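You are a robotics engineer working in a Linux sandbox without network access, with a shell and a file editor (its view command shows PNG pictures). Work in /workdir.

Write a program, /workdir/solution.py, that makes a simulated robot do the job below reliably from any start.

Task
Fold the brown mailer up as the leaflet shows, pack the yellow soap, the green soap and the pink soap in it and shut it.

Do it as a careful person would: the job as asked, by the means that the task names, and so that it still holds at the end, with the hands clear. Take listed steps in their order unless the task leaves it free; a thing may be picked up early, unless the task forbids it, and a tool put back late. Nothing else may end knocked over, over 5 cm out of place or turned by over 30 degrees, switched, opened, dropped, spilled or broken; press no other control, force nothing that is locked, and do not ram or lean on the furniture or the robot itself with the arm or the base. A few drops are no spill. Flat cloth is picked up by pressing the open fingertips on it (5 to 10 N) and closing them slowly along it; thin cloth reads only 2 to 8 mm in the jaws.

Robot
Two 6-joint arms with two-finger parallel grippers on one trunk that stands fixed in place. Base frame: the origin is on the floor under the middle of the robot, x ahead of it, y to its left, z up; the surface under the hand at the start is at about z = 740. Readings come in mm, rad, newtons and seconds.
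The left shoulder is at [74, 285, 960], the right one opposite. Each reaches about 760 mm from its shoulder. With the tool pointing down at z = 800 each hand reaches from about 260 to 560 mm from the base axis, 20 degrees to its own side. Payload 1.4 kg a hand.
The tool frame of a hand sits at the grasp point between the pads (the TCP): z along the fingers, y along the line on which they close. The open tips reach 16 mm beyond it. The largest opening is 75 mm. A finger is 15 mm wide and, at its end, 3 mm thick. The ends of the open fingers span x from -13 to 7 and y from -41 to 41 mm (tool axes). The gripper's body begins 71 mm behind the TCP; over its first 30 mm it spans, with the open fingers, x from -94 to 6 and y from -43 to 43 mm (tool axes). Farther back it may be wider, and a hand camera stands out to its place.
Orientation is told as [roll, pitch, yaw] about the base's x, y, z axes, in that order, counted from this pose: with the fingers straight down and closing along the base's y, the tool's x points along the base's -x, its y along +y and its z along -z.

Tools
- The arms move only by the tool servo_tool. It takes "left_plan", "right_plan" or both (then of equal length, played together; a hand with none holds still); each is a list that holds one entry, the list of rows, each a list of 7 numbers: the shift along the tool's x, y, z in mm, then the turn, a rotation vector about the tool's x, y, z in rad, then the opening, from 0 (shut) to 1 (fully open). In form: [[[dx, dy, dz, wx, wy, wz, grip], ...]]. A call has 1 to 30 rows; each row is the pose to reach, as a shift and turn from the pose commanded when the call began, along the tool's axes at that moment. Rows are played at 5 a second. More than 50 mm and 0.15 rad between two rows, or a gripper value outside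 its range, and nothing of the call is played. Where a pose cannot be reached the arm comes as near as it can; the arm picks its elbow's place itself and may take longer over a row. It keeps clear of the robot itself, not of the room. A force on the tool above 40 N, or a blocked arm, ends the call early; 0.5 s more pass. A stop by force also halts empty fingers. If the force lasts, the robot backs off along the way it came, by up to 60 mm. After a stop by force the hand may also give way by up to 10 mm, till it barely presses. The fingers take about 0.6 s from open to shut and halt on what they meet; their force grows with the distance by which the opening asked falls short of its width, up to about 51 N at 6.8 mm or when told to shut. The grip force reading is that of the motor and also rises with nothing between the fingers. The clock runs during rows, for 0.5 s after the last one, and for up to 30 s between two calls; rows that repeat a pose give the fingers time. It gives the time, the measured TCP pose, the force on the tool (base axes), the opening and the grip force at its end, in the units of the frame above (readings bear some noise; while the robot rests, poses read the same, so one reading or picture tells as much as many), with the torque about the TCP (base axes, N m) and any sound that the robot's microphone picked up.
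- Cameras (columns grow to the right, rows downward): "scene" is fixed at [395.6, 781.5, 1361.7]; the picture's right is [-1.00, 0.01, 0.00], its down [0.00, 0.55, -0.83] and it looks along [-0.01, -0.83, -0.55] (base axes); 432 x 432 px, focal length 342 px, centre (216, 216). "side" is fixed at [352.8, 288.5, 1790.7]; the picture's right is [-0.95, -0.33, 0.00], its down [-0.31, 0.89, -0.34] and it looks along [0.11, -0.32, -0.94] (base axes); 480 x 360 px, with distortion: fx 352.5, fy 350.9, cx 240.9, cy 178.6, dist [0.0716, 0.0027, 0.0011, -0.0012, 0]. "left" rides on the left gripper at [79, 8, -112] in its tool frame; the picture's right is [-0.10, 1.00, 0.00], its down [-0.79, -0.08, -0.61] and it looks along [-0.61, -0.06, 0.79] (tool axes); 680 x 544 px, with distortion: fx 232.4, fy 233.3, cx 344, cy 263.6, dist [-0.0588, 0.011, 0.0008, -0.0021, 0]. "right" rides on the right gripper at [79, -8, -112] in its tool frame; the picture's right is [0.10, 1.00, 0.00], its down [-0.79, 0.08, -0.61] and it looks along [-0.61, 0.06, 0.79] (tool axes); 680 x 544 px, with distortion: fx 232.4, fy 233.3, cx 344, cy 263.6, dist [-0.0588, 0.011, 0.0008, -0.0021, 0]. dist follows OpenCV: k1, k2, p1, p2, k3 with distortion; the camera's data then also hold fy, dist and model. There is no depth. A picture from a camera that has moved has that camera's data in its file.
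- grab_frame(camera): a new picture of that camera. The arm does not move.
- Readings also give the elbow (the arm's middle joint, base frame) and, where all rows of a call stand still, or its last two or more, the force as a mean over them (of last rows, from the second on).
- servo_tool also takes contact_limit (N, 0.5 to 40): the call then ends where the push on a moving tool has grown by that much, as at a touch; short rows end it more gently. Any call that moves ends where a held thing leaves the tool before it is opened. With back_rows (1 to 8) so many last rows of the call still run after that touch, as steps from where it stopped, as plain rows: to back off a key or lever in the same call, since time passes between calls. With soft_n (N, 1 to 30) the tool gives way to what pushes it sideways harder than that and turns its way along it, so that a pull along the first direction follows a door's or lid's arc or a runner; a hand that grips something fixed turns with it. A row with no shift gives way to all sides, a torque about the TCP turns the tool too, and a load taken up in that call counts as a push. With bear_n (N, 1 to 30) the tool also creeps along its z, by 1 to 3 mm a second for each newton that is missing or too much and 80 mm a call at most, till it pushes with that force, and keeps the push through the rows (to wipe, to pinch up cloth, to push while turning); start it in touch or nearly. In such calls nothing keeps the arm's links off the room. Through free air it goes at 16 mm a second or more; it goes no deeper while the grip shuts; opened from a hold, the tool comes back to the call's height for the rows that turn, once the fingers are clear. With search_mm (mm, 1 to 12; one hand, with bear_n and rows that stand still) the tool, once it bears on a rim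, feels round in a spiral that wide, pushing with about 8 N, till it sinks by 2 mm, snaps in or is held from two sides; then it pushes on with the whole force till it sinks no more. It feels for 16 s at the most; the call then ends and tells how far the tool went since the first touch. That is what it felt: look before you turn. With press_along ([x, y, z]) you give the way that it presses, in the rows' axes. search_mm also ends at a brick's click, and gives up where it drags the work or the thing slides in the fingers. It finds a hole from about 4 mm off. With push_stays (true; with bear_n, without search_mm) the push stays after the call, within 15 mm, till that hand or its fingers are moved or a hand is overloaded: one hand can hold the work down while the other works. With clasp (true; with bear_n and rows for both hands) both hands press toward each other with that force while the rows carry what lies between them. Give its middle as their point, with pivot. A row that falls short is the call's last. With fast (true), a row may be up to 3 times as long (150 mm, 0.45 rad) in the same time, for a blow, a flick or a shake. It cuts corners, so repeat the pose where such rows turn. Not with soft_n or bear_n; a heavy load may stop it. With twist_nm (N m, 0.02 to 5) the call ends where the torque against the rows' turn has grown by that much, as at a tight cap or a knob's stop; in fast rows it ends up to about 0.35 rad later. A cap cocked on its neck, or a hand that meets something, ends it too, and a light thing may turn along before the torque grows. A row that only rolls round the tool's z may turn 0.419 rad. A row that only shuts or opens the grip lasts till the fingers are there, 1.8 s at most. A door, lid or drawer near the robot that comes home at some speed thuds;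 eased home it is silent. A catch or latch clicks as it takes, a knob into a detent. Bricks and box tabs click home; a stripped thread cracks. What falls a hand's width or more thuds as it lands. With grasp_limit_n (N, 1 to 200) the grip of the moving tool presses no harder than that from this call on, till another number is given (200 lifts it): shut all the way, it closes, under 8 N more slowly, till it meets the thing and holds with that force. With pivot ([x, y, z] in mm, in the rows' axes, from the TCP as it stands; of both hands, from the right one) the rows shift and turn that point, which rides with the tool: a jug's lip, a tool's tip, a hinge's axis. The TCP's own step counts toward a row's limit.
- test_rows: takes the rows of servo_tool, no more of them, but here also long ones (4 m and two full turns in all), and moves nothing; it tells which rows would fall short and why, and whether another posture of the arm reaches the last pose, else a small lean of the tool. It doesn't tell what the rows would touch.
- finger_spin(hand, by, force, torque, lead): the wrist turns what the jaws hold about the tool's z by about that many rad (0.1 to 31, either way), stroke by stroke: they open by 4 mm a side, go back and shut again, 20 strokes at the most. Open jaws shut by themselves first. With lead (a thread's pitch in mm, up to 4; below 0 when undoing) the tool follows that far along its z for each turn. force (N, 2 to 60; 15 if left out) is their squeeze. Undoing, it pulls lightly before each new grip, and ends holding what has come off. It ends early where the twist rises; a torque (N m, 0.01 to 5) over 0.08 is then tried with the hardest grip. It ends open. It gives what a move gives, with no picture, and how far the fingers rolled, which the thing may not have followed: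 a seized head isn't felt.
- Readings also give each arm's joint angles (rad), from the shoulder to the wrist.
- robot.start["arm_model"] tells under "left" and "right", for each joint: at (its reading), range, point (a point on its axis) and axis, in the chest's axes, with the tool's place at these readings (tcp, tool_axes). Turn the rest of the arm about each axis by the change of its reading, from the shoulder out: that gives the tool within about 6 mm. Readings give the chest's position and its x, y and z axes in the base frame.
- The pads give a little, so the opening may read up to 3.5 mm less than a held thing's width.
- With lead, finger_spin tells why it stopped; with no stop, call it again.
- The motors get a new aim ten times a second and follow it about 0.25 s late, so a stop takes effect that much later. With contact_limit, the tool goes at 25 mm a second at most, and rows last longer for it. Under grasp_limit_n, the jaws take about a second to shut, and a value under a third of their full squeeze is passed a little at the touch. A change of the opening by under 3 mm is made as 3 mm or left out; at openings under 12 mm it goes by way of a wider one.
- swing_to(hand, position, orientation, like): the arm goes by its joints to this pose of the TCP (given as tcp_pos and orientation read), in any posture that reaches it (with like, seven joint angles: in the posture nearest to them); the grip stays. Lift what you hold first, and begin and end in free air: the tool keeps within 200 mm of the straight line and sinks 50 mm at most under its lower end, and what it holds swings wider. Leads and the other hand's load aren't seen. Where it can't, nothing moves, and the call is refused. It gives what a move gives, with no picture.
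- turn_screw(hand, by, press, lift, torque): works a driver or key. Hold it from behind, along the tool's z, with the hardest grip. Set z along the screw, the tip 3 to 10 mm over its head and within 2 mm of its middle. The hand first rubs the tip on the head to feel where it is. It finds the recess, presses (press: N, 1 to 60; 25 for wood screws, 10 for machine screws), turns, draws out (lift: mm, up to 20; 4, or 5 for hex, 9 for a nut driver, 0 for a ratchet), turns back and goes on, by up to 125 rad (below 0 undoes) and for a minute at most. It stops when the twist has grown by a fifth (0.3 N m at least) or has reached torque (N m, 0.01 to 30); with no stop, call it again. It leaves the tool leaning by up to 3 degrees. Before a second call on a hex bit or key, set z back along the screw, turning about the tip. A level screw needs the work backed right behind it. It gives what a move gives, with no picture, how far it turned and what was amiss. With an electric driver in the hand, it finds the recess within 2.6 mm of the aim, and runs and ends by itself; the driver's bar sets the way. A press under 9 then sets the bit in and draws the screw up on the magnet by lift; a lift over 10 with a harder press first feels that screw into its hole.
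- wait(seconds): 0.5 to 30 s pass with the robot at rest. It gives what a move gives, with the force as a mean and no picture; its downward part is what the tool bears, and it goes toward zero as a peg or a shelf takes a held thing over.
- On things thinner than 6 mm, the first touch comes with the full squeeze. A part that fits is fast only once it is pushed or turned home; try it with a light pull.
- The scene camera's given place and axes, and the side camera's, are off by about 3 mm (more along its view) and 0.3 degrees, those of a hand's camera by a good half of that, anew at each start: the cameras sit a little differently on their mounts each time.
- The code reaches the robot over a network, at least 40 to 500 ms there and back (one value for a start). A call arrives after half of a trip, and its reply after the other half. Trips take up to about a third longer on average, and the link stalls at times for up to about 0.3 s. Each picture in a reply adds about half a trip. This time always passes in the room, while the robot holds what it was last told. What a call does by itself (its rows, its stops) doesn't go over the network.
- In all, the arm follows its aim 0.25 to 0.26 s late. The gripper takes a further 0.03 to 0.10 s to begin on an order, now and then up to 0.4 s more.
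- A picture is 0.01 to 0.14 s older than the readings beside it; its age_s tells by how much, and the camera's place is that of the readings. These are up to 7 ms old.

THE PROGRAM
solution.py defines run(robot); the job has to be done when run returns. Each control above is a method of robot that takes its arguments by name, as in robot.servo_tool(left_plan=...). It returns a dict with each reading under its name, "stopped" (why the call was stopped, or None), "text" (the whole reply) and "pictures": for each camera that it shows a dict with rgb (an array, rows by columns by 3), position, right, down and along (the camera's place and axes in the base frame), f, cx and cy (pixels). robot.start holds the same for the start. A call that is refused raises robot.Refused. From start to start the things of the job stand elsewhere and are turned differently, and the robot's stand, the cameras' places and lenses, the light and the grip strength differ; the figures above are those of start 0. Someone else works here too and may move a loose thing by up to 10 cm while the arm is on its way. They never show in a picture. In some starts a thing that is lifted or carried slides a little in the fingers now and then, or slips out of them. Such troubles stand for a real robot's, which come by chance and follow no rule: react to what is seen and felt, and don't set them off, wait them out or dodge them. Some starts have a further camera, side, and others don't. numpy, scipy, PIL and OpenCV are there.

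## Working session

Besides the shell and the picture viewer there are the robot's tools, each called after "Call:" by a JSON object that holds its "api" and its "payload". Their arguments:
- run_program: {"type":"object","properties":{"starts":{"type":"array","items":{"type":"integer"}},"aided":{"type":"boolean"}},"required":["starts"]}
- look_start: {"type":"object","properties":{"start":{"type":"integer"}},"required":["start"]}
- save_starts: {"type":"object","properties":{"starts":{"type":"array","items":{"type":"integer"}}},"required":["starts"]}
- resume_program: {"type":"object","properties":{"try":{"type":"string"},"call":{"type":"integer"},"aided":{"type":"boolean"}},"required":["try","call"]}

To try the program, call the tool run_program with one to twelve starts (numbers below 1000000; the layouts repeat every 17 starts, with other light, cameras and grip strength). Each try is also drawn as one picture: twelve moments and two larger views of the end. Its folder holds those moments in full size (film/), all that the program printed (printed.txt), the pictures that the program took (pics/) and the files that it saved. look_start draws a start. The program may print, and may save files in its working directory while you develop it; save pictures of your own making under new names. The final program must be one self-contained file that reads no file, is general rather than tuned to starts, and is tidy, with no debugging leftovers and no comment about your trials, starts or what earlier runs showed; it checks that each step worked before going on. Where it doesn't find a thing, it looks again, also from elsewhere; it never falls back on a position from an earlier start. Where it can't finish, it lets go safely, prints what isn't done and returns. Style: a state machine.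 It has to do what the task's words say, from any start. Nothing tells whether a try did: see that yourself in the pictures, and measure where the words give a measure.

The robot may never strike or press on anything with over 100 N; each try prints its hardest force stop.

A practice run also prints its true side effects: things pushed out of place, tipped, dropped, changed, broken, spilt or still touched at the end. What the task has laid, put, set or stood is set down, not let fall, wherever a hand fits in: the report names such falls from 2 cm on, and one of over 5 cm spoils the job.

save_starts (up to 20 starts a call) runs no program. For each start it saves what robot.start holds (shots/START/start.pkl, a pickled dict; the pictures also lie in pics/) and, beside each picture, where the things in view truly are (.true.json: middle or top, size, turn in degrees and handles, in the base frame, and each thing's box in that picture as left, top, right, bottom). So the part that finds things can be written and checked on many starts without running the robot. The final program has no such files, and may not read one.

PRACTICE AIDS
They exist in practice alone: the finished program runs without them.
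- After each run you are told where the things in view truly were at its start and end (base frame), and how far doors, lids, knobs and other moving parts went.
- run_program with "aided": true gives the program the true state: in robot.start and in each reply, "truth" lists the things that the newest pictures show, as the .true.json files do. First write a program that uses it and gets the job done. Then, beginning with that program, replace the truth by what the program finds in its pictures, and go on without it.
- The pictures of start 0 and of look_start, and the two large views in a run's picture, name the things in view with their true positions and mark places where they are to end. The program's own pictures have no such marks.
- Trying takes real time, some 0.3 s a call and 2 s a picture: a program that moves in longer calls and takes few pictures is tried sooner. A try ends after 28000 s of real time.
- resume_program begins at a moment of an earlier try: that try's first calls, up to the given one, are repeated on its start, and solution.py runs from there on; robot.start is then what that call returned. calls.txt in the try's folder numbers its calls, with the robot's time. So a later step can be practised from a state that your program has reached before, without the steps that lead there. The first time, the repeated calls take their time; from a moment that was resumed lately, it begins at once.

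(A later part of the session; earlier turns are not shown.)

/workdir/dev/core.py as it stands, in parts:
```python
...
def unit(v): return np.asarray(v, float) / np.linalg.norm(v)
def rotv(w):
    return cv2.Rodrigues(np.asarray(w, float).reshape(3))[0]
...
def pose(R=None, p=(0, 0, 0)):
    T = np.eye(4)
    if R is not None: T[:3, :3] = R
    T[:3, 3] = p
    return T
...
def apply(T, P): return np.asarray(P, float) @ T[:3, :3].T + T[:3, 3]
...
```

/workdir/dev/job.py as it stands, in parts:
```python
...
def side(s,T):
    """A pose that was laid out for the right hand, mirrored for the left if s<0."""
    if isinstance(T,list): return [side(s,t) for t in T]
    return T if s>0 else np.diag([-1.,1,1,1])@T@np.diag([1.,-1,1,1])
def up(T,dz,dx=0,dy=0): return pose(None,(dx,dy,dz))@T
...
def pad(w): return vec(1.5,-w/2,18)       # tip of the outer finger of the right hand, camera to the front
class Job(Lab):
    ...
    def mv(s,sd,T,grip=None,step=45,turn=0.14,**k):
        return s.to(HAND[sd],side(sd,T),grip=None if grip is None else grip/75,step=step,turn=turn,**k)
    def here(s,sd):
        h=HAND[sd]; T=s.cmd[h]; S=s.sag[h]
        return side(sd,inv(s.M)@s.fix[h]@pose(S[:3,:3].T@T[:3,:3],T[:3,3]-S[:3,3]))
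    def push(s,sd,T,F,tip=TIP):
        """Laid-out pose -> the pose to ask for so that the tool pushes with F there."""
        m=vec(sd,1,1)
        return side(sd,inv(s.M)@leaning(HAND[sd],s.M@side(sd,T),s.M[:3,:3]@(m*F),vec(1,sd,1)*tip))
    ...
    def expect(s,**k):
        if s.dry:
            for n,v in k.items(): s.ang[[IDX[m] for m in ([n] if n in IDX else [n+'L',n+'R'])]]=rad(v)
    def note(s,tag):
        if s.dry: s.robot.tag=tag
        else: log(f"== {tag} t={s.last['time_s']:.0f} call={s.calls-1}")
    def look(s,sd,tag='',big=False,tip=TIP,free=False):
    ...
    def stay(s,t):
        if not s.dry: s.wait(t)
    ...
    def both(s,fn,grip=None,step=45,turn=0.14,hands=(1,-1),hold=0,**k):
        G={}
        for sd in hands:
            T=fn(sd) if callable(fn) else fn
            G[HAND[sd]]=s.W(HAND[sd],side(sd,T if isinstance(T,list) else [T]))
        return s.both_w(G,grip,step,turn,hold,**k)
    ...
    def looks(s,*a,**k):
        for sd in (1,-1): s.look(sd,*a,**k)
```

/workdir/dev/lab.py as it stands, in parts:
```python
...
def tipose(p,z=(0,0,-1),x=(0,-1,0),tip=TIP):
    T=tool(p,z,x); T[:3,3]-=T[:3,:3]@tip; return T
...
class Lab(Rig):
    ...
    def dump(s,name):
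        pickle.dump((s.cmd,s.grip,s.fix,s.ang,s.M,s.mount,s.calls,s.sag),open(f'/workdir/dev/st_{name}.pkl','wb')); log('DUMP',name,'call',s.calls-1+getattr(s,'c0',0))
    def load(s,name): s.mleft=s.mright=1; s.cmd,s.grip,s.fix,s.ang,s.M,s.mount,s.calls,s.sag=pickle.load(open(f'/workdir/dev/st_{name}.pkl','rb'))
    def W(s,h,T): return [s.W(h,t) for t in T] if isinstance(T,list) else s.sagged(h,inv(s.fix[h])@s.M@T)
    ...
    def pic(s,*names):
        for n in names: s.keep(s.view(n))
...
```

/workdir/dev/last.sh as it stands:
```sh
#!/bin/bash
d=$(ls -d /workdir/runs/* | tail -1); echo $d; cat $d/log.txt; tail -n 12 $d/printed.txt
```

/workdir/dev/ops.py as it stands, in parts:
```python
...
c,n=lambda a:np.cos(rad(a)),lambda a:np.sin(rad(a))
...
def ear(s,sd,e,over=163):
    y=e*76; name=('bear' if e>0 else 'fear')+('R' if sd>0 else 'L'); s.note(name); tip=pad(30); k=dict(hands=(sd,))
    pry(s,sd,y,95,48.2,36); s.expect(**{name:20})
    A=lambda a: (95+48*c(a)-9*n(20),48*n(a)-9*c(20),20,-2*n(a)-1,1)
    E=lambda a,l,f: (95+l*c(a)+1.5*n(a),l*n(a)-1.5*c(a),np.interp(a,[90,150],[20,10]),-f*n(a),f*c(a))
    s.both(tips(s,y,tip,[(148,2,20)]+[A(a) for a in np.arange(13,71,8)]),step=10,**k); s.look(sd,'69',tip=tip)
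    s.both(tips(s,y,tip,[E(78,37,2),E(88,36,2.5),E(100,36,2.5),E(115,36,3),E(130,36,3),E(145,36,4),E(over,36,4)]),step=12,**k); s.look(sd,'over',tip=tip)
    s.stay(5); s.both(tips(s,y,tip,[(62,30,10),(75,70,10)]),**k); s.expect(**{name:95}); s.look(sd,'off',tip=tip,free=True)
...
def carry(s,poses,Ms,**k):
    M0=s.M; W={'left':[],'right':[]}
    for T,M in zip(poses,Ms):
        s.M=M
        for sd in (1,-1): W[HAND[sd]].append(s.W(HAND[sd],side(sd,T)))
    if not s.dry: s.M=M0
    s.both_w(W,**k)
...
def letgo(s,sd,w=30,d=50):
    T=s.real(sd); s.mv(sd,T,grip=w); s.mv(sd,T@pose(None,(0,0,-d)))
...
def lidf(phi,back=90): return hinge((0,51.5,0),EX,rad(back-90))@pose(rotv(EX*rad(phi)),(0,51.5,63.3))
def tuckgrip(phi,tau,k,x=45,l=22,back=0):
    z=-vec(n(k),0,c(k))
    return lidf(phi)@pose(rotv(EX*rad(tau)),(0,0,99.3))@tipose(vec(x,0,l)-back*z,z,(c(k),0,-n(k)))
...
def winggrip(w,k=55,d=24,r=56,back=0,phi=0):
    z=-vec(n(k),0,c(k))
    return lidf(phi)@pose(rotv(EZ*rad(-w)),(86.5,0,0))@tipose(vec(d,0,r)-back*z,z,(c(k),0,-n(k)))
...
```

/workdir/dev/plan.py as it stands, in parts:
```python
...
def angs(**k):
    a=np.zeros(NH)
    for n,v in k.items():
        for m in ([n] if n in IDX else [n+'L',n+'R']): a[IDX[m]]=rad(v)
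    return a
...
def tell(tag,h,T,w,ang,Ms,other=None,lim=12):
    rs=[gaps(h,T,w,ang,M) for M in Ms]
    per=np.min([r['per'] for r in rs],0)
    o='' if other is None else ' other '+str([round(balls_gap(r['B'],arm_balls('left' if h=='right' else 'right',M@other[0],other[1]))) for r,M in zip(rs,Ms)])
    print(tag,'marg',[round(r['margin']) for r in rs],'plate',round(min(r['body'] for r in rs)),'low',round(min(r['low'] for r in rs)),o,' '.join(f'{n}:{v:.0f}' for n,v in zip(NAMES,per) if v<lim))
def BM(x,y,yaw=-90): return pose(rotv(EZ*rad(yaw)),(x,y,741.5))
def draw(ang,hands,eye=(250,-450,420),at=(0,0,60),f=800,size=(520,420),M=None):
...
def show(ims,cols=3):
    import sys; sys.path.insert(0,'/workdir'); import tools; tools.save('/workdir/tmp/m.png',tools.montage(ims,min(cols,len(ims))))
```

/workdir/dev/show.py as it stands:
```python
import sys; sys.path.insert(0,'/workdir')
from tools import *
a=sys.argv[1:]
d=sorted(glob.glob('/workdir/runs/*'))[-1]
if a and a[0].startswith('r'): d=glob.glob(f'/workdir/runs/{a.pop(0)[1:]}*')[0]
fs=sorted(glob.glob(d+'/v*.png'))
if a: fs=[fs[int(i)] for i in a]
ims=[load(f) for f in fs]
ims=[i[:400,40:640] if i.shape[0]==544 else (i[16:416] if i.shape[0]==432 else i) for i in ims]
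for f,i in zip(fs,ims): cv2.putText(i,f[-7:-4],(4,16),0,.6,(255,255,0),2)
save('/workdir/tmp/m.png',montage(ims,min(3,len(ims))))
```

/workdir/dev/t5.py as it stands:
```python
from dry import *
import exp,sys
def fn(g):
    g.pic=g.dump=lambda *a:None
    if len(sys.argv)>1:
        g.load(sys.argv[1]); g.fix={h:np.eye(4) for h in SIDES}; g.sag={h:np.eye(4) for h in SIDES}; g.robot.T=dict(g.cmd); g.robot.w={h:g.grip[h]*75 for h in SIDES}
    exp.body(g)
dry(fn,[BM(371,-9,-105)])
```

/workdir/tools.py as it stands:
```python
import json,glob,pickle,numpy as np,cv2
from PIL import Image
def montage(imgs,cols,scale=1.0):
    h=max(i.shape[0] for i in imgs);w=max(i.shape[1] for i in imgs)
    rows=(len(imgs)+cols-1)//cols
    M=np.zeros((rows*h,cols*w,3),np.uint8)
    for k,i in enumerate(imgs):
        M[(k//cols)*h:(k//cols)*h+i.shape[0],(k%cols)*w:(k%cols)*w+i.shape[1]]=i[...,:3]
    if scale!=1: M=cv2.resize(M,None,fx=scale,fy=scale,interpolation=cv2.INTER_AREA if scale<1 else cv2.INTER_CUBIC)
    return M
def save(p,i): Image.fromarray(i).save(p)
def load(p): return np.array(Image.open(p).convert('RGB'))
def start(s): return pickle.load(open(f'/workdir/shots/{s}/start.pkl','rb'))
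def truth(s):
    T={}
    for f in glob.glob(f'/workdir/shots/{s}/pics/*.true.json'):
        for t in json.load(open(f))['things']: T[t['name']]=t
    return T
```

View /workdir/tmp/m.png

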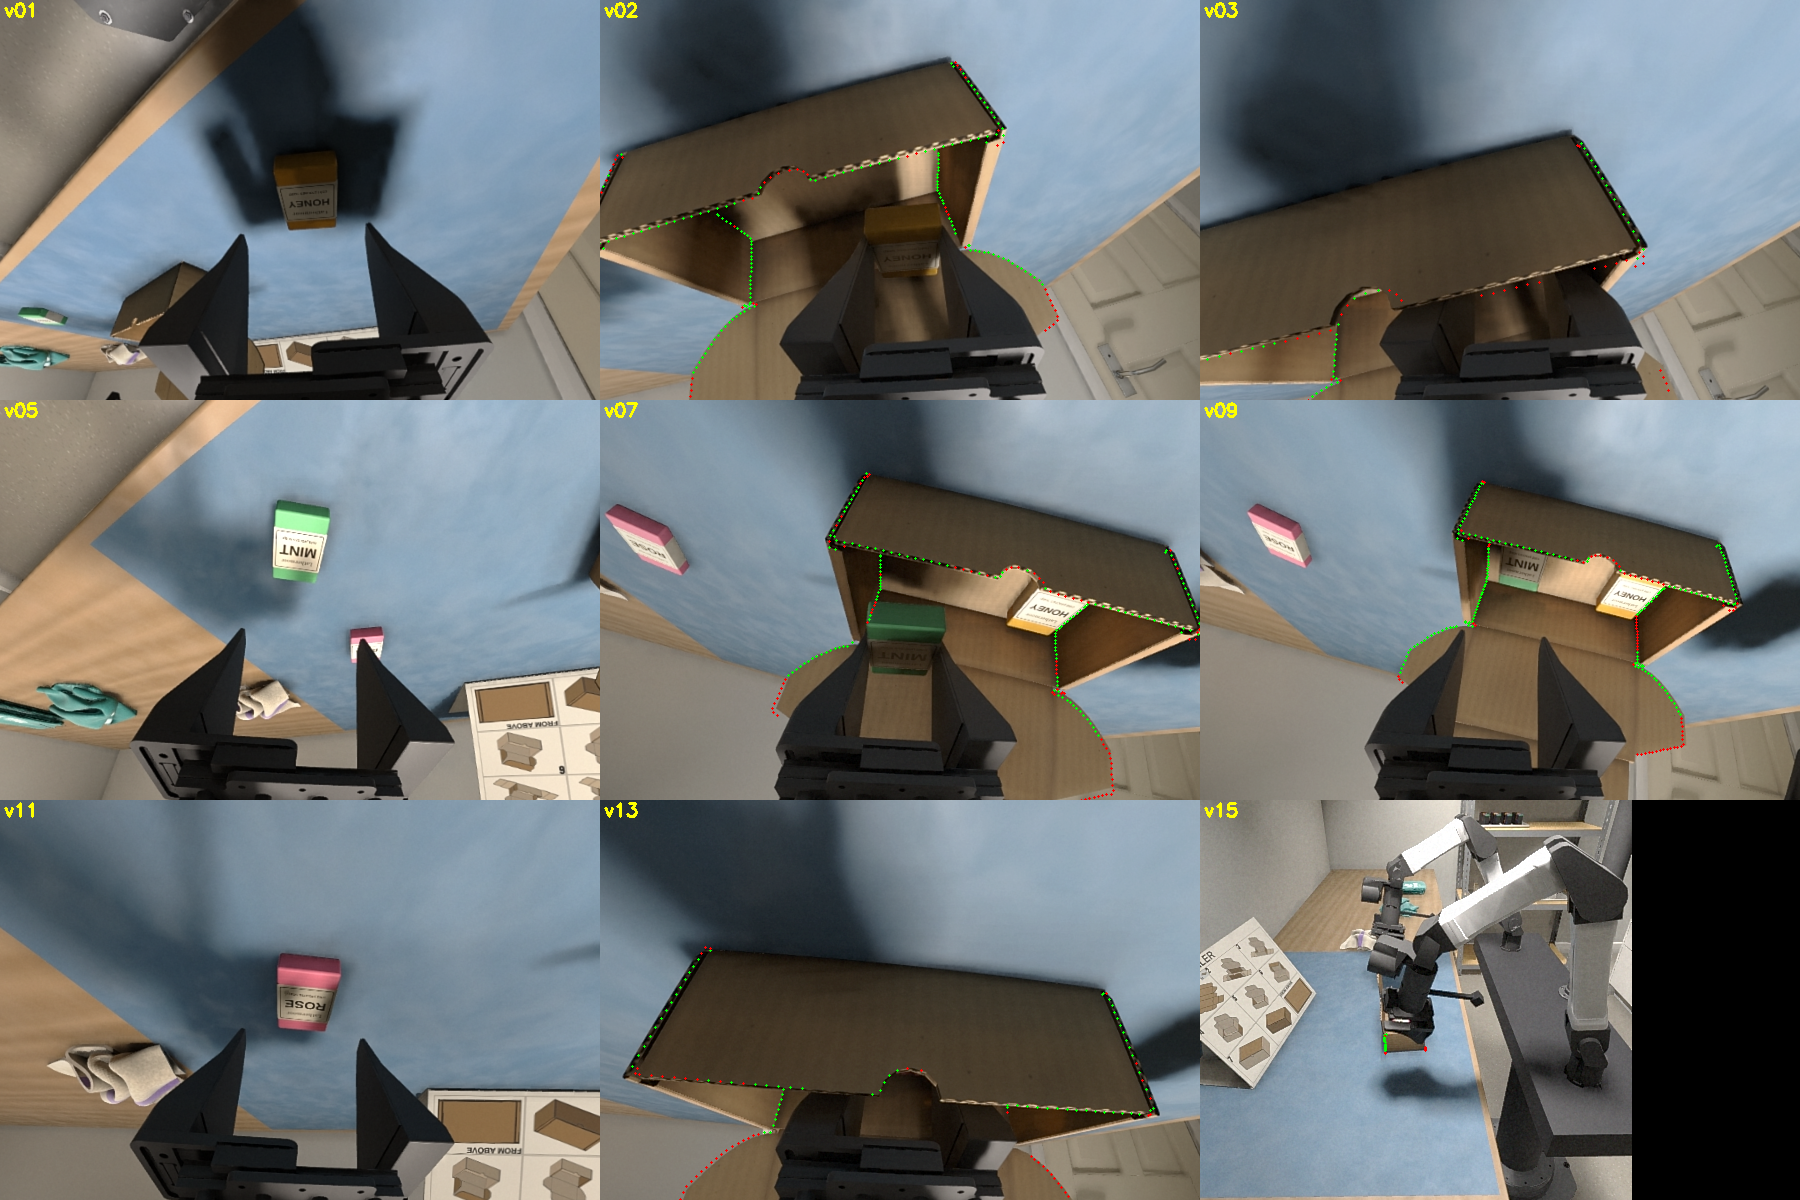

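```bash
cd /workdir/dev; cat > t14.py <<'EOF'
from plan import *
from ops import *
Ms=[BM(410,0),BM(430,0),BM(390,0)]
box=dict(front=90,back=90,fear=90,bear=90,outer=90,top=90,inner=90)
for k in (40,50):
    for w in (0,60,100,110):
        T=winggrip(w,k,d=26,r=58); tell(f'wing k{k} {w}','right',T,3,angs(wing=w,**box),Ms,(side(-1,T),3),lim=8)
for wl in (30,58):
  for k in (30,45):
    for phi,tau in ((0,0),(-10,55),(-20,107),(-25,120)):
        H=winggrip(wl,45,d=26,r=58,phi=phi)
        tell(f'tuck wl{wl} k{k} {phi} {tau}','right',tuckgrip(phi,tau,k,x=50,l=28),3,angs(wingR=58,wingL=wl,lid=phi,tuck=tau,**box),Ms,(side(-1,H),3),lim=8)
  for phi in (0,-20,-25): tell(f'   holder {wl} {phi}','right',winggrip(wl,45,d=26,r=58,phi=phi),3,angs(wing=wl,lid=phi,tuck=-phi*5,**box),Ms,lim=8)
EOF
python3 t14.py
```

```text
wing k40 0 marg [42, 38, 45] plate 251 low 142  other [175, 175, 175] wingR:-0
wing k40 60 marg [54, 58, 49] plate 124 low 142  other [110, 110, 110] wingR:-0
wing k40 100 marg [59, 60, 58] plate 98 low 142  other [-11, -7, -14] tuck:6 wingR:-0
wing k40 110 marg [54, 55, 53] plate 104 low 142  other [-54, -51, -58] tuck:3 wingR:-0
wing k50 0 marg [39, 39, 39] plate 249 low 123  other [213, 213, 213] wingR:-0
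wing k50 60 marg [42, 46, 38] plate 118 low 123  other [131, 131, 131] wingR:-0
wing k50 100 marg [51, 52, 50] plate 90 low 123  other [-20, -16, -24] wingR:-0
wing k50 110 marg [45, 46, 44] plate 97 low 123  other [-72, -72, -67] wingR:-0
tuck wl30 k30 0 0 marg [23, 18, 26] plate 270 low 215  other [104, 104, 104] tuck:-0
tuck wl30 k30 -10 55 marg [49, 51, 46] plate 183 low 193  other [105, 105, 105] tuck:-0
tuck wl30 k30 -20 107 marg [-5, -2, -8] plate 16 low 120  other [142, 142, 142] tuck:-0
tuck wl30 k30 -25 120 marg [-19, -16, -23] plate 21 low 78  other [143, 143, 143] tuck:-0
tuck wl30 k45 0 0 marg [37, 33, 40] plate 270 low 206  other [131, 131, 131] tuck:-0
tuck wl30 k45 -10 55 marg [43, 48, 39] plate 170 low 189  other [131, 131, 131] tuck:-0
tuck wl30 k45 -20 107 marg [-8, -5, -12] plate 27 low 118  other [148, 148, 148] tuck:-0
tuck wl30 k45 -25 120 marg [-20, -16, -24] plate 33 low 80  other [148, 148, 148] tuck:-0
   holder 30 0 marg [57, 59, 52] plate 190 low 137  wingR:-0
   holder 30 -20 marg [46, 42, 49] plate 228 low 142  wingR:-0
   holder 30 -25 marg [37, 33, 40] plate 239 low 141  wingR:-0
tuck wl58 k30 0 0 marg [23, 18, 26] plate 270 low 215  other [86, 86, 86] tuck:-0
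tuck wl58 k30 -10 55 marg [49, 51, 46] plate 183 low 193  other [82, 82, 82] tuck:-0
tuck wl58 k30 -20 107 marg [-5, -2, -8] plate 16 low 120  other [113, 113, 113] tuck:-0
tuck wl58 k30 -25 120 marg [-19, -16, -23] plate 21 low 78  other [123, 123, 123] tuck:-0
tuck wl58 k45 0 0 marg [37, 33, 40] plate 270 low 206  other [112, 112, 112] tuck:-0
tuck wl58 k45 -10 55 marg [43, 48, 39] plate 170 low 189  other [108, 108, 108] tuck:-0
tuck wl58 k45 -20 107 marg [-8, -5, -12] plate 27 low 118  other [128, 128, 128] tuck:-0
tuck wl58 k45 -25 120 marg [-20, -16, -24] plate 33 low 80  other [130, 130, 130] tuck:-0
   holder 58 0 marg [48, 52, 44] plate 123 low 137  wingR:-0
   holder 58 -20 marg [58, 55, 60] plate 171 low 149  wingR:-0
   holder 58 -25 marg [49, 47, 52] plate 186 low 150  tuck:8 wingR:-0
```

```bash
cd /workdir/dev; cat >> ops.py <<'EOF'
def creases(s,xc=412):
    s.note('creases'); W=lambda w,**k: winggrip(w,48,d=27,r=58,**k)
    s.both([up(W(0,back=85),0,0,-25),W(0,back=52)],grip=40,grasp_limit_n=200); s.looks('beside',True,free=True)
    s.both(W(0),step=18); s.both(W(0),grip=0); s.looks('gripped')
    goal=BM(xc,0); carry(s,[W(0),W(30),up(W(55),-1)],[s.M,goal,goal],step=20); s.expect(wing=55); s.looks('55')
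    for sd in (1,-1):
        s.both(lambda q:[up(W(w),-1) for w in (np.linspace(55,120,7) if q==sd else np.linspace(55,35,7))[1:]]); s.expect(**{'wing'+'RL'[sd<0]:120,'wing'+'LR'[sd<0]:35}); s.look(sd,'120'); s.stay(2)
        s.both(lambda q:[up(W(w),-1) for w in (np.linspace(120,62 if sd<0 else 55,6) if q==sd else np.linspace(35,62 if sd<0 else 55,6))[1:]]); s.expect(wing=60)
    letgo(s,1,30,60); s.look(1,'off',free=True)
    K=lambda p,a,**k: tuckgrip(p,a,45,x=50,l=26,**k)
    s.mv(1,[K(0,25,back=110),K(0,0,back=62)],grip=40); s.look(1,'beside',True,free=True)
    s.mv(1,K(0,0),step=20); s.mv(1,K(0,0),grip=0); s.look(1,'gripped')
    turn=lambda rows: s.both(lambda q:[K(p,a) if q>0 else up(W(62,phi=p),-1) for p,a in rows],step=25)
    turn([(-a*.27,a) for a in np.linspace(0,112,11)[1:]]); s.expect(lid=-30,tuck=112); s.look(1,'turned'); s.stay(3)
    turn([(-20,95),(-10,75),(0,62)]); s.expect(lid=0,tuck=62); letgo(s,1,30,70); letgo(s,-1,30,60); s.looks('off',free=True); s.pic('scene')
def BM(x,y,yaw=-90): return pose(rotv(EZ*rad(yaw)),(x,y,741.5))
def clasp(phi,X,d,r,tau=62,lift=0,l=24,dx=33,g=None):
    """Outer fingertip at (X, d, r) of the lid, inner one on the tuck: pose and opening."""
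    a=apply(lidf(phi),(X,-d,r)); b=apply(lidf(phi)@pose(rotv(EX*rad(tau)),(0,0,99.3)),(X-dx,1.5+lift,l))
    y=unit(b-a); g=phi*.75+10 if g is None else g; z=vec(-.6,n(g),-c(g)); z=unit(z-(z@y)*y)
    return tipose((a+b)/2,z,np.cross(y,z),vec(2,0,16.5)),np.linalg.norm(b-a)
EOF
cat > t15.py <<'EOF'
from plan import *
from ops import *
Ms=[BM(412,0),BM(430,0),BM(390,0)]
box=dict(front=90,back=90,fear=90,bear=90,outer=90,top=90,inner=90)
for gs in (0,15,30):
  for phi,X,d,r,w,tau,lift in ((0,122,28,64,62,62,12),(0,83,38,64,97,62,3),(20,83,38,64,97,68,0),(40,83,38,64,97,72,0),(52,85,28,72,92,74,0),(62,87,20,76,89,76,0)):
    T,o=clasp(phi,X,d,r,tau,lift,g=phi*.75-20+gs); tell(f'g{gs} {phi} o{o:.0f} z{T[:3,2].round(2)}','right',T,o,angs(wing=w,lid=phi,tuck=tau,**box),Ms,(side(-1,T),o),lim=8)
ims=[]
for phi,X,d,r,w,tau,lift in ((0,122,28,64,62,62,12),(0,83,38,64,97,62,3),(40,83,38,64,97,72,0)):
    T,o=clasp(phi,X,d,r,tau,lift); ims.append(draw(angs(wing=w,lid=phi,tuck=tau,**box),[(T,o)],eye=(60,-520,300),at=(50,0,120)))
show(ims)
EOF
python3 t15.py
```

```text
g0 0 o68 z[-0.9 -0.2 -0.4] marg [6, -1, 12] plate 215 low 114  other [172, 172, 172] 
g0 0 o63 z[-0.8 -0.2 -0.5] marg [27, 24, 27] plate 206 low 113  other [94, 94, 94] tuck:2 wingR:-1
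g0 20 o59 z[-0.8 -0.1 -0.6] marg [33, 33, 33] plate 152 low 121  other [93, 93, 93] lid:7 tuck:0 wingR:-1
g0 40 o57 z[-0.8  0.  -0.6] marg [38, 37, 38] plate 111 low 100  other [92, 92, 92] lid:5 tuck:0 wingR:-1
g0 52 o49 z[-0.7  0.2 -0.7] marg [52, 52, 48] plate 97 low 101  other [93, 93, 93] lid:3 tuck:-1 wingR:-2
g0 62 o45 z[-0.6  0.3 -0.8] marg [44, 48, 39] plate 83 low 99  other [88, 88, 88] lid:-0 tuck:-0 wingR:-2
g15 0 o68 z[-0.9  0.  -0.5] marg [28, 28, 28] plate 180 low 130  other [173, 173, 173] tuck:8
g15 0 o63 z[-0.8  0.1 -0.6] marg [35, 35, 35] plate 175 low 131  other [94, 94, 94] tuck:1 wingR:-1
g15 20 o59 z[-0.8  0.2 -0.6] marg [38, 38, 39] plate 117 low 121  other [94, 94, 94] tuck:0 wingR:-1
g15 40 o57 z[-0.8  0.3 -0.5] marg [42, 41, 37] plate 83 low 97  other [93, 93, 93] lid:7 tuck:0 wingR:-1
g15 52 o49 z[-0.7  0.4 -0.6] marg [37, 42, 32] plate 77 low 97  other [95, 95, 95] lid:7 tuck:0 wingR:-2
g15 62 o45 z[-0.6  0.5 -0.6] marg [30, 34, 26] plate 72 low 83  other [96, 96, 96] lid:1 tuck:-0 wingR:-1
g30 0 o68 z[-0.8  0.3 -0.5] marg [36, 36, 36] plate 151 low 137  other [172, 172, 172] tuck:7
g30 0 o63 z[-0.8  0.3 -0.6] marg [45, 45, 45] plate 149 low 138  other [94, 94, 94] tuck:1 wingR:-1
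g30 20 o59 z[-0.8  0.4 -0.5] marg [42, 47, 37] plate 89 low 120  other [93, 93, 93] tuck:-1 wingR:-1
g30 40 o57 z[-0.8  0.5 -0.4] marg [28, 32, 23] plate 62 low 93  other [93, 93, 93] tuck:-1 wingR:-1
g30 52 o49 z[-0.7  0.5 -0.4] marg [24, 28, 19] plate 63 low 70  other [96, 96, 96] tuck:-1 wingR:-1
g30 62 o45 z[-0.7  0.6 -0.4] marg [19, 22, 14] plate 53 low 49  other [98, 98, 98] lid:4 tuck:-1 wingR:-1
```

View /workdir/tmp/m.png

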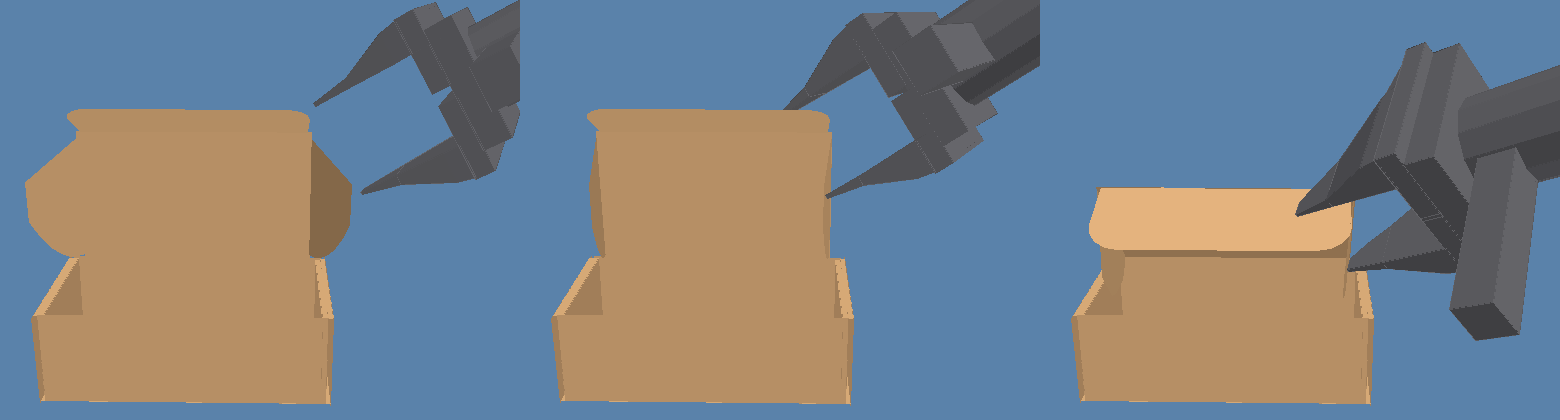

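```bash
cd /workdir/dev; cat >> ops.py <<'EOF'
def wingsin(s):
    s.note('wingsin'); tau=deg(s.ang[IDX['tuck']]); p0=deg(s.ang[IDX['lid']])
    def go(rows,f=0,**k):
        C=[clasp(p,X,d,r,tau+dt,lift,g=p*.6+5) for p,X,d,r,dt,lift in rows]
        return s.both(lambda sd:[s.push(sd,T,vec(-f,0,0),pad(o)) for T,o in C],grip=[o for T,o in C],**k)
    go([(p0,150,28,70,0,18),(p0,126,28,64,0,12)]); s.looks('beside',True,free=True); M=s.M
    go([(p0,105,34,64,0,8),(p0,83,38,64,0,4)],f=2.5,step=10); s.expect(wing=95); s.looks('in'); s.M=M
    go([(p,83,38,64,dt,0) for p,dt in ((10,4),(20,7),(30,9),(40,11))],f=2.5,step=12); s.expect(lid=40); s.looks('40'); s.pic('scene'); s.M=M
    go([(52,85,28,72,13,0),(60,87,21,76,14,0)],f=2,step=12); s.expect(lid=60); s.looks('60'); s.stay(2); s.M=M
    go([(50,105,21,76,0,8),(35,130,20,85,0,25)],step=20); s.expect(lid=35,wing=88); s.looks('off',free=True); s.pic('scene')
EOF
cat > exp.py <<'EOF'
from ops import *
def body(s):
    creases(s); s.dump('r'); wingsin(s); s.dump('s')
def run(robot):
    s=Job(robot); s.load('q'); body(s)
EOF
python3 t5.py q
```

```text
3 creases lr wingL:-2 wingR:-2
4 creases lr wingL:-2 wingR:-2
5 creases lr wingL:-2 wingR:-2
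6 creases lr wingL:-2 wingR:-1
7 creases lr wingL:-2 wingR:-2
8 creases lr wingL:-1 wingR:-2
13 creases r tuck:-4
14 creases lr marg:[3] lid:-3 tuck:-3 wingL:-2 wingR:-6
15 creases lr tuck:-1 wingL:-1
18 creases l tuck:0
21 wingsin lr wingL:-2 wingR:-2
22 wingsin lr tuck:-5
23 wingsin lr tuck:-6
time 50.8 calls 24
```

Call:
{"api": "resume_program", "payload": {"try": "069_start0", "call": 298, "aided": true}}

```text
start 0: the program ran to its end; ended at 451 s after 55 calls; force stops 0; side effects: none; picture: runs/070_start0/film.png
truly, at the start (base frame, mm): brown mailer middle [371.0, -9.0, 741.0], turned -105.0 degrees; yellow soap middle [337.0, 270.0, 748.0], turned -115.0 degrees; brown mailer inside top [375.0, -10.0, 743.0], turned -105.0 degrees; green soap middle [333.0, -352.0, 748.0], turned -125.0 degrees; pink soap middle [510.0, -338.0, 748.0], turned -106.0 degrees; brown mailer right inner wall middle [320.0, -201.0, 741.0], turned to -0.0 degrees (shut 90.0, open 0.0); brown mailer right wall top middle [329.0, -168.0, 741.0], turned to -0.0 degrees (shut 90.0, open 0.0); brown mailer right outer wall middle [338.0, -134.0, 741.0], turned to -0.0 degrees (shut 90.0, open 0.0); brown mailer right back ear middle [420.0, -143.0, 741.0], turned to 0.0 degrees (shut 90.0, open 0.0); brown mailer front wall middle [291.0, 12.0, 741.0], turned to 0.0 degrees (shut 90.0, open 0.0); brown mailer right front ear middle [262.0, -102.0, 741.0], turned to -0.0 degrees (shut 90.0, open 0.0); brown mailer left front ear middle [322.0, 126.0, 741.0], turned to -0.0 degrees (shut 90.0, open 0.0); brown mailer right lid wing middle [502.0, -157.0, 741.0], turned to 0.0 degrees (shut 90.0, open 0.0); brown mailer left outer wall middle [404.0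, 117.0, 741.0], turned to -0.0 degrees (shut 90.0, open 0.0); brown mailer back wall middle [452.0, -30.0, 741.0], turned to -0.0 degrees (shut 90.0, open 0.0); brown mailer left wall top middle [413.0, 151.0, 741.0], turned to -0.0 degrees (shut 90.0, open 0.0)
truly, at the end (base frame, mm): brown mailer middle [422.0, -47.0, 741.0], turned -84.0 degrees; yellow soap middle [433.0, 11.0, 751.0], turned -83.0 degrees; brown mailer inside top [426.0, -46.0, 743.0], turned -84.0 degrees; green soap middle [444.0, -99.0, 751.0], turned -84.0 degrees; pink soap middle [439.0, -47.0, 751.0], turned -84.0 degrees; brown mailer right lid wing middle [463.0, -141.0, 855.0], turned to 61.0 degrees (shut 90.0, open 0.0); brown mailer left lid wing middle [443.0, 53.0, 855.0], turned to 65.1 degrees (shut 90.0, open 0.0); brown mailer left wall top middle [413.0, 48.0, 805.0], turned to 80.3 degrees (shut 90.0, open 0.0); brown mailer right wall top middle [431.0, -141.0, 805.0], turned to 81.1 degrees (shut 90.0, open 0.0); brown mailer left inner wall middle [413.0, 44.0, 775.0], turned to 98.9 degrees (shut 90.0, open 0.0); brown mailer left outer wall middle [412.0, 51.0, 773.0], turned to 89.6 degrees (shut 90.0, open 0.0); brown mailer right inner wall middle [430.0, -138.0, 775.0], turned to 98.2 degrees (shut 90.0, open 0.0); brown mailer right outer wall middle [431.0, -145.0, 773.0], turned to 89.6 degrees (shut 90.0, open 0.0); brown mailer tuck flap middle [450.0, -44.0, 918.0], turned to 61.0 degrees (shut 90.0, open 0.0); brown mailer lid middle [473.0, -42.0, 854.0], turned to -1.4 degrees (shut 90.0, open 0.0); brown mailer front wall middle [370.0, -52.0, 773.0], turned to 89.5 degrees (shut 90.0, open 0.0)
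truly, parts that move: brown mailer right inner wall turns from 90 (shut) to 0 (open) degrees: -0 at the start, -0 to 98.2 on the way, 98.2 at the end; brown mailer right wall top turns from 90 (shut) to 0 (open) degrees: -0 at the start, -0 to 81.1 on the way, 81.1 at the end; brown mailer right outer wall turns from 90 (shut) to 0 (open) degrees: -0 at the start, -0 to 89.6 on the way, 89.6 at the end; brown mailer right back ear turns from 90 (shut) to 0 (open) degrees: 0 at the start, 0 to 89.5 on the way, 89.5 at the end; brown mailer front wall turns from 90 (shut) to 0 (open) degrees: 0 at the start, 0 to 89.5 on the way, 89.5 at the end; brown mailer right front ear turns from 90 (shut) to 0 (open) degrees: -0 at the start, -0 to 89.5 on the way, 89.5 at the end; brown mailer left front ear turns from 90 (shut) to 0 (open) degrees: -0 at the start, -0 to 89.5 on the way, 89.5 at the end; brown mailer right lid wing turns from 90 (shut) to 0 (open) degrees: 0 at the start, -0.1 to 119.5 on the way, 61 at the end
```

```bash
cd /workdir; dev/last.sh | sed -E 's/(front|back|.ear.|outer.|top.|inner.)=[-0-9]+ ?//g' | cut -c1-220; python3 dev/show.py 6 11 14 17 19 21 22 24 26
```

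```text
/workdir/runs/070_start0
== creases t=377 call=298
v00 beside r [156.5  45.3 159.5] F [-0.6 -5.3 -1.1] w40 hit0.62 d 5.7 sag [-0.7  2.6 -8.7] box(427,-4,741,-85) wingL=-1 
v01 beside l [161.7  49.  161.9] F [ 0.  -3.4 -0.9] w40 hit0.62 d 5.0 sag [ 3.8 -1.4  2.7] box(427,-4,741,-85) wingL=-1 
v02 gripped r [112.5  51.6 122.8] F [ 0.1 -3.9  0.8] w2 hit0.56 d 3.8 box(428,-5,742,-83) lid=1 wingL=-1 wingR=2 
v03 gripped l [112.9  53.3 119.5] F [-1.4 -3.8  0.2] w2 hit0.61 d 5.6 box(428,-5,742,-83) lid=1 wingL=-1 wingR=2 
v04 55 r [102.2  24.8 120.5] F [-0.4  4.1  0.1] w2 hit0.43 d 2.3 box(423,-5,743,-86) tilt=1 wingL=48 wingR=60 
v05 55 l [108.4  29.8 121.4] F [-0.5  3.   1.4] w2 hit0.34 d 6.9 box(423,-5,743,-86) tilt=1 wingL=48 wingR=60 
v06 120 r [ 73.5  28.7 121.7] F [ 5.7 -3.2  0.1] w2 hit0.26 d 1.4 box(427,-10,742,-86) wingL=36 wingR=119 
v07 120 l [ 77.1  31.8 128. ] F [-6.4 -2.8 -1.4] w2 hit0.33 d 2.3 box(428,-30,745,-79) tilt=2 lid=-3 wingL=116 wingR=42 
v08 off r [120.3  -1.6 155.2] F [-0.2  1.7 -0.8] w30 hit0.45 d 7.0 sag [-9.8 -0.7 -8.6] box(429,-33,742,-81) wingL=64 wingR=62 
  unreachable right [102.3  47.5 238.6] (array([ 0.2,  0.9,  0.6,  1.7,  0.8, -1.6]), -0.13372092668608482)
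   > right hand out of reach, approached as far as the arm can: row 13 (row 13: joint 4 at its end (1 is at the shoulder); short by 4.0 mm and 0.035 rad)
v09 beside r [ 87.1  45.8 229.7] F [-0.9 -5.4 -1.1] w40 hit0.56 d 7.2 sag [0. 0. 0.] box(429,-34,742,-81) wingL=64 wingR=62 
v10 gripped r [ 49.1  49.5 183.8] F [0.2 5.  0. ] w2 hit0.52 d 3.0 box(427,-33,742,-82) tuck=-2 wingL=65 wingR=62 
v11 turned r [ 50.   82.6 126.9] F [1.4 0.2 4.2] w2 hit0.18 d 4.7 box(414,-36,760,-84) tilt=20 lid=-8 tuck=107 wingL=62 wingR=62 
v12 off r [ 93.4 -15.9 209.7] F [-0.6  2.9 -0.3] w30 hit0.52 d 7.9 sag [ 2.3  2.1 -1.2] box(418,-47,741,-85) tuck=59 wingL=63 wingR=62 
v13 off l [111.8 -12.8 173.3] F [1.1 1.9 1.1] w30 hit0.39 d 4.6 sag [-3.9  5.3 -1.4] box(418,-47,741,-85) tuck=59 wingL=63 wingR=62 
DUMP r call 335
== wingsin t=429 call=335
v15 beside r [113.2  26.7 161.7] F [0.2 1.7 0.5] w70 hit0.53 d 10.5 sag [6.6 4.1 2.7] box(418,-47,741,-85) tuck=59 wingL=63 wingR=62 
v16 beside l [114.6  28.8 157.1] F [-0.9 -3.5  1.1] w70 hit0.48 d 5.1 sag [1.4 0.3 2.9] box(418,-47,741,-85) tuck=59 wingL=63 wingR=62 
v17 in r [ 61.8  18.7 157.8] F [ 1.5 -0.1 -2.8] w64 hit0.52 d 2.0 box(419,-46,742,-85) tuck=60 wingL=109 wingR=107 
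v18 in l [ 58.3  22.4 157.6] F [-3.  -4.2  0.5] w64 hit0.62 d 3.8 box(419,-46,742,-85) tuck=60 wingL=109 wingR=107 
v19 40 r [ 60.5 -34.7 111.4] F [ 0.8  2.6 -1.2] w57 hit0.45 d 3.8 box(419,-46,741,-85) tuck=62 wingL=66 wingR=68 
v20 40 l [ 61.  -34.5 114.9] F [ 0.5  1.  -0.3] w57 hit0.46 d 2.0 box(419,-46,741,-85) tuck=61 wingL=65 wingR=68 
v22 60 r [ 63.3 -50.3  92.6] F [ 0.6  3.9 -2.7] w45 hit0.56 d 2.6 box(420,-46,741,-85) wingL=65 wingR=67 
v23 60 l [ 59.4 -44.4  96.3] F [ 2.   2.3 -1.7] w46 hit0.53 d 1.0 box(420,-46,741,-85) wingL=65 wingR=67 
v24 off r [109.2 -23.1 147. ] F [-0.9 -3.5  1.3] w62 hit0.48 d 3.1 sag [4.4 2.8 1.5] box(422,-47,741,-84) lid=-1 tuck=61 wingL=65 wingR=61 
v25 off l [111.2 -22.1 141.4] F [ 0.3 -0.4 -2.3] w59 hit0.44 d 3.8 sag [-1.3  0.7  3.2] box(422,-47,741,-84) lid=-1 tuck=61 wingL=65 wingR=61 
DUMP s call 353
```

View /workdir/tmp/m.png

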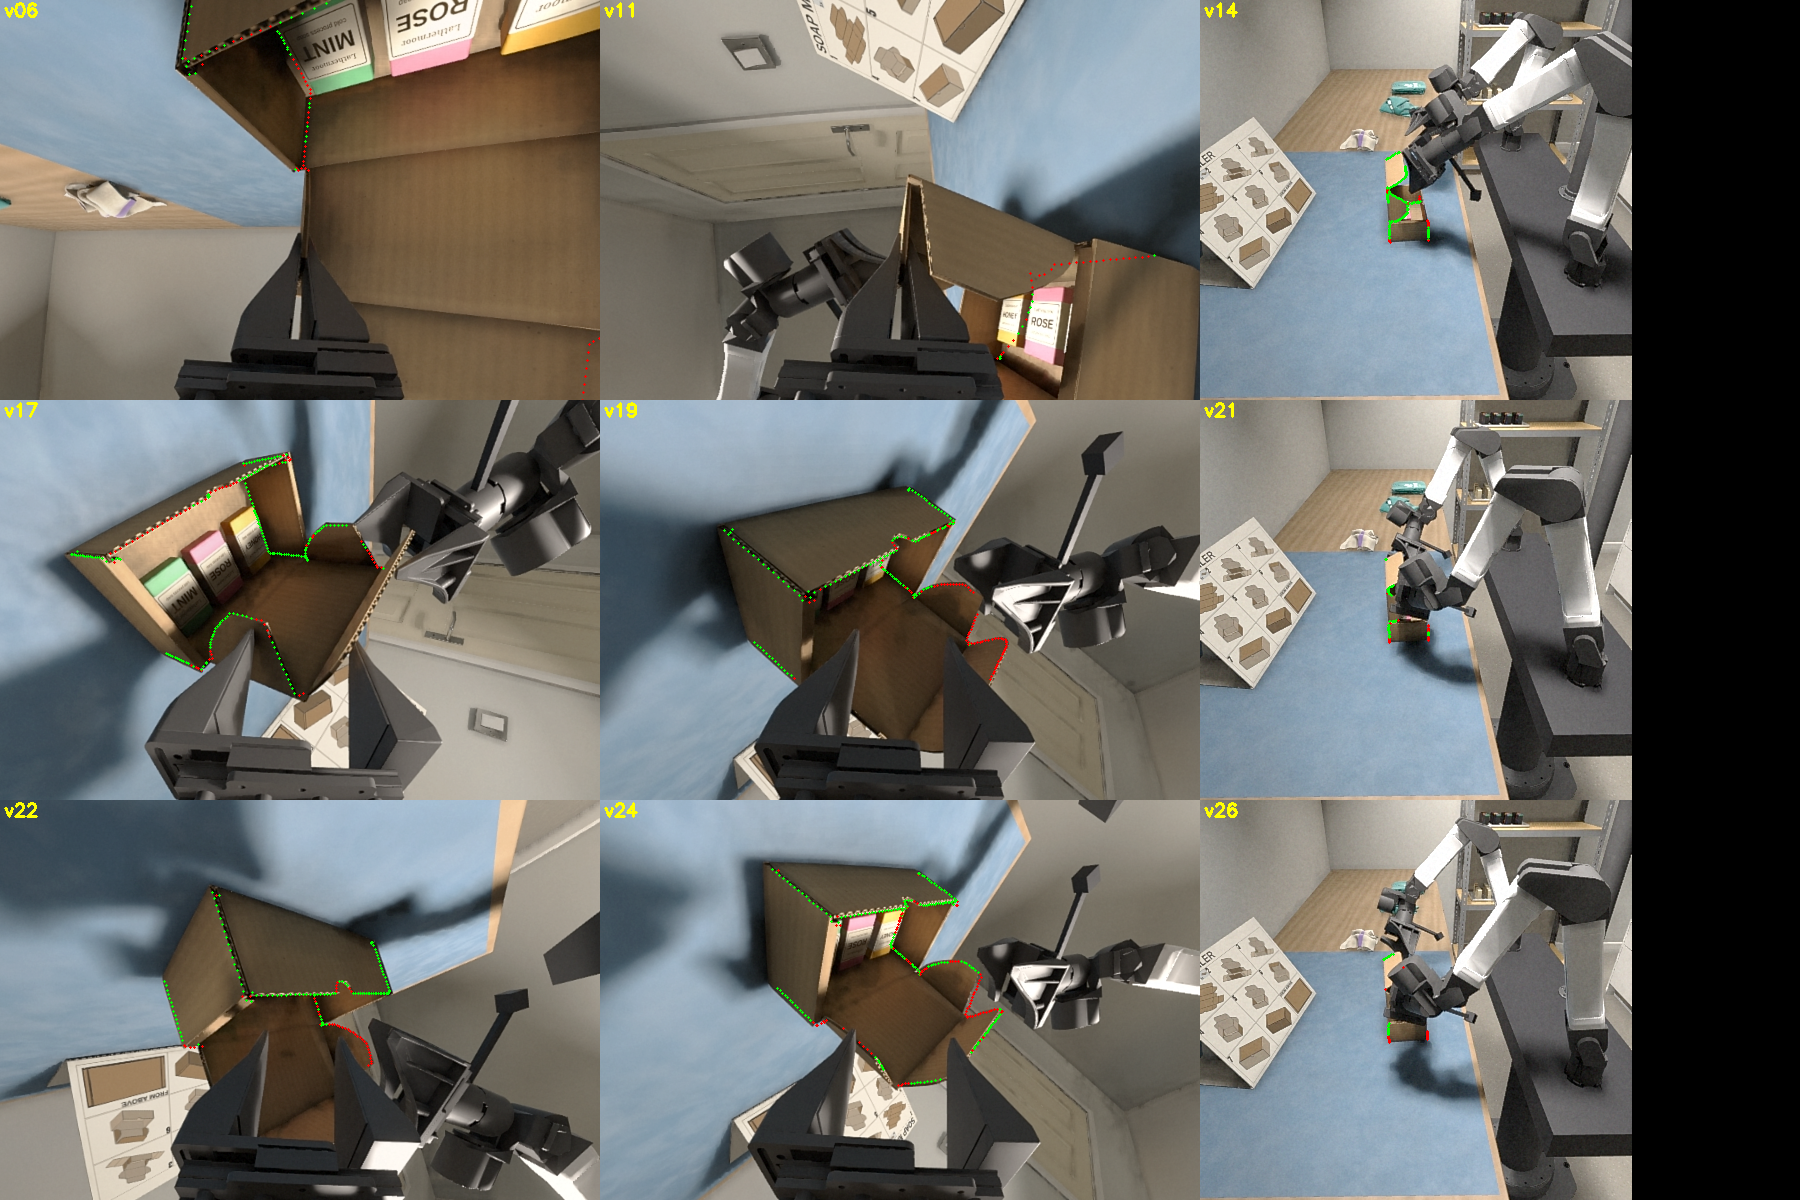

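```bash
cd /workdir/dev; python3 - <<'EOF'
import re
t=open('ops.py').read()
t=t[:t.index('def wingsin')]+'''def wingsin(s):
    s.note('wingsin'); tau=deg(s.ang[IDX['tuck']]); p0=deg(s.ang[IDX['lid']])
    def go(rows,f=0,**k):
        C=[clasp(p,X,d,r,tau+dt,lift,g=p*.6+5) for p,X,d,r,dt,lift in rows]
        return s.both(lambda sd:[s.push(sd,T,vec(-f,0,0),pad(o)) for T,o in C],grip=[o for T,o in C],**k)
    go([(p0,150,28,70,0,18),(p0,126,28,64,0,12)]); s.looks('beside',True,free=True); M=s.M
    go([(p0,105,34,64,0,8),(p0,85,38,64,0,0)],f=0,step=10); s.expect(wing=95); s.looks('in'); s.M=M
    for p,dt in ((5,4),(10,8),(17,10),(25,12),(33,14),(40,14)):
        go([(p,85,38,64,dt,0)],f=0,step=12); s.expect(lid=p); s.look(1,str(p)); s.dry or log('   want',apply(s.here(1),TIP)); s.M=M
    s.pic('scene')
'''
open('ops.py','w').write(t)
EOF
cat > exp.py <<'EOF'
from ops import *
def body(s):
    wingsin(s); s.dump('s')
def run(robot):
    s=Job(robot); s.load('r'); body(s)
EOF
cat > lid.sh <<'EOF'
/workdir/dev/last.sh | sed -E 's/(front|back|.ear.|outer.|top.|inner.)=[-0-9]+ ?//g' | cut -c1-220
EOF
chmod +x lid.sh
```

```text
(no output)
```

Call:
{"api": "resume_program", "payload": {"try": "070_start0", "call": 335, "aided": true}}

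```text
start 0: the program ran to its end; ended at 448 s after 19 calls; force stops 0; side effects: order box flap is still touched; order box right dust is still touched; order box left dust is still touched; picture: runs/071_start0/film.png
truly, at the start (base frame, mm): brown mailer middle [371.0, -9.0, 741.0], turned -105.0 degrees; yellow soap middle [337.0, 270.0, 748.0], turned -115.0 degrees; brown mailer inside top [375.0, -10.0, 743.0], turned -105.0 degrees; green soap middle [333.0, -352.0, 748.0], turned -125.0 degrees; pink soap middle [510.0, -338.0, 748.0], turned -106.0 degrees; brown mailer right inner wall middle [320.0, -201.0, 741.0], turned to -0.0 degrees (shut 90.0, open 0.0); brown mailer right wall top middle [329.0, -168.0, 741.0], turned to -0.0 degrees (shut 90.0, open 0.0); brown mailer right outer wall middle [338.0, -134.0, 741.0], turned to -0.0 degrees (shut 90.0, open 0.0); brown mailer right back ear middle [420.0, -143.0, 741.0], turned to 0.0 degrees (shut 90.0, open 0.0); brown mailer front wall middle [291.0, 12.0, 741.0], turned to 0.0 degrees (shut 90.0, open 0.0); brown mailer right front ear middle [262.0, -102.0, 741.0], turned to -0.0 degrees (shut 90.0, open 0.0); brown mailer left front ear middle [322.0, 126.0, 741.0], turned to -0.0 degrees (shut 90.0, open 0.0); brown mailer right lid wing middle [502.0, -157.0, 741.0], turned to 0.0 degrees (shut 90.0, open 0.0); brown mailer left outer wall middle [404.0, 117.0, 741.0], turned to -0.0 degrees (shut 90.0, open 0.0); brown mailer back wall middle [452.0, -30.0, 741.0], turned to -0.0 degrees (shut 90.0, open 0.0); brown mailer left wall top middle [413.0, 151.0, 741.0], turned to -0.0 degrees (shut 90.0, open 0.0)
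truly, at the end (base frame, mm): brown mailer middle [419.0, -45.0, 741.0], turned -85.0 degrees; yellow soap middle [431.0, 12.0, 751.0], turned -84.0 degrees; brown mailer inside top [423.0, -45.0, 743.0], turned -85.0 degrees; green soap middle [441.0, -98.0, 751.0], turned -85.0 degrees; pink soap middle [436.0, -46.0, 751.0], turned -85.0 degrees; brown mailer right lid wing middle [430.0, -125.0, 834.0], turned to 107.1 degrees (shut 90.0, open 0.0); brown mailer left lid wing middle [416.0, 38.0, 834.0], turned to 100.3 degrees (shut 90.0, open 0.0); brown mailer right wall top middle [427.0, -140.0, 805.0], turned to 81.1 degrees (shut 90.0, open 0.0); brown mailer left wall top middle [411.0, 50.0, 805.0], turned to 80.3 degrees (shut 90.0, open 0.0); brown mailer tuck flap middle [389.0, -48.0, 875.0], turned to 83.5 degrees (shut 90.0, open 0.0); brown mailer right front ear middle [398.0, -143.0, 772.0], turned to 89.5 degrees (shut 90.0, open 0.0); brown mailer left front ear middle [382.0, 47.0, 772.0], turned to 89.5 degrees (shut 90.0, open 0.0); brown mailer right inner wall middle [427.0, -136.0, 775.0], turned to 98.2 degrees (shut 90.0, open 0.0); brown mailer lid middle [441.0, -43.0, 846.0], turned to 31.9 degrees (shut 90.0, open 0.0); brown mailer left inner wall middle [411.0, 46.0, 775.0], turned to 98.9 degrees (shut 90.0, open 0.0); brown mailer right outer wall middle [427.0, -143.0, 773.0], turned to 89.6 degrees (shut 90.0, open 0.0)
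truly, parts that move: brown mailer right inner wall turns from 90 (shut) to 0 (open) degrees: -0 at the start, -0 to 98.2 on the way, 98.2 at the end; brown mailer right wall top turns from 90 (shut) to 0 (open) degrees: -0 at the start, -0 to 81.1 on the way, 81.1 at the end; brown mailer right outer wall turns from 90 (shut) to 0 (open) degrees: -0 at the start, -0 to 89.6 on the way, 89.6 at the end; brown mailer right back ear turns from 90 (shut) to 0 (open) degrees: 0 at the start, 0 to 89.5 on the way, 89.5 at the end; brown mailer front wall turns from 90 (shut) to 0 (open) degrees: 0 at the start, 0 to 89.5 on the way, 89.5 at the end; brown mailer right front ear turns from 90 (shut) to 0 (open) degrees: -0 at the start, -0 to 89.5 on the way, 89.5 at the end; brown mailer left front ear turns from 90 (shut) to 0 (open) degrees: -0 at the start, -0 to 89.5 on the way, 89.5 at the end; brown mailer right lid wing turns from 90 (shut) to 0 (open) degrees: 0 at the start, -0.1 to 119.5 on the way, 107.1 at the end
```

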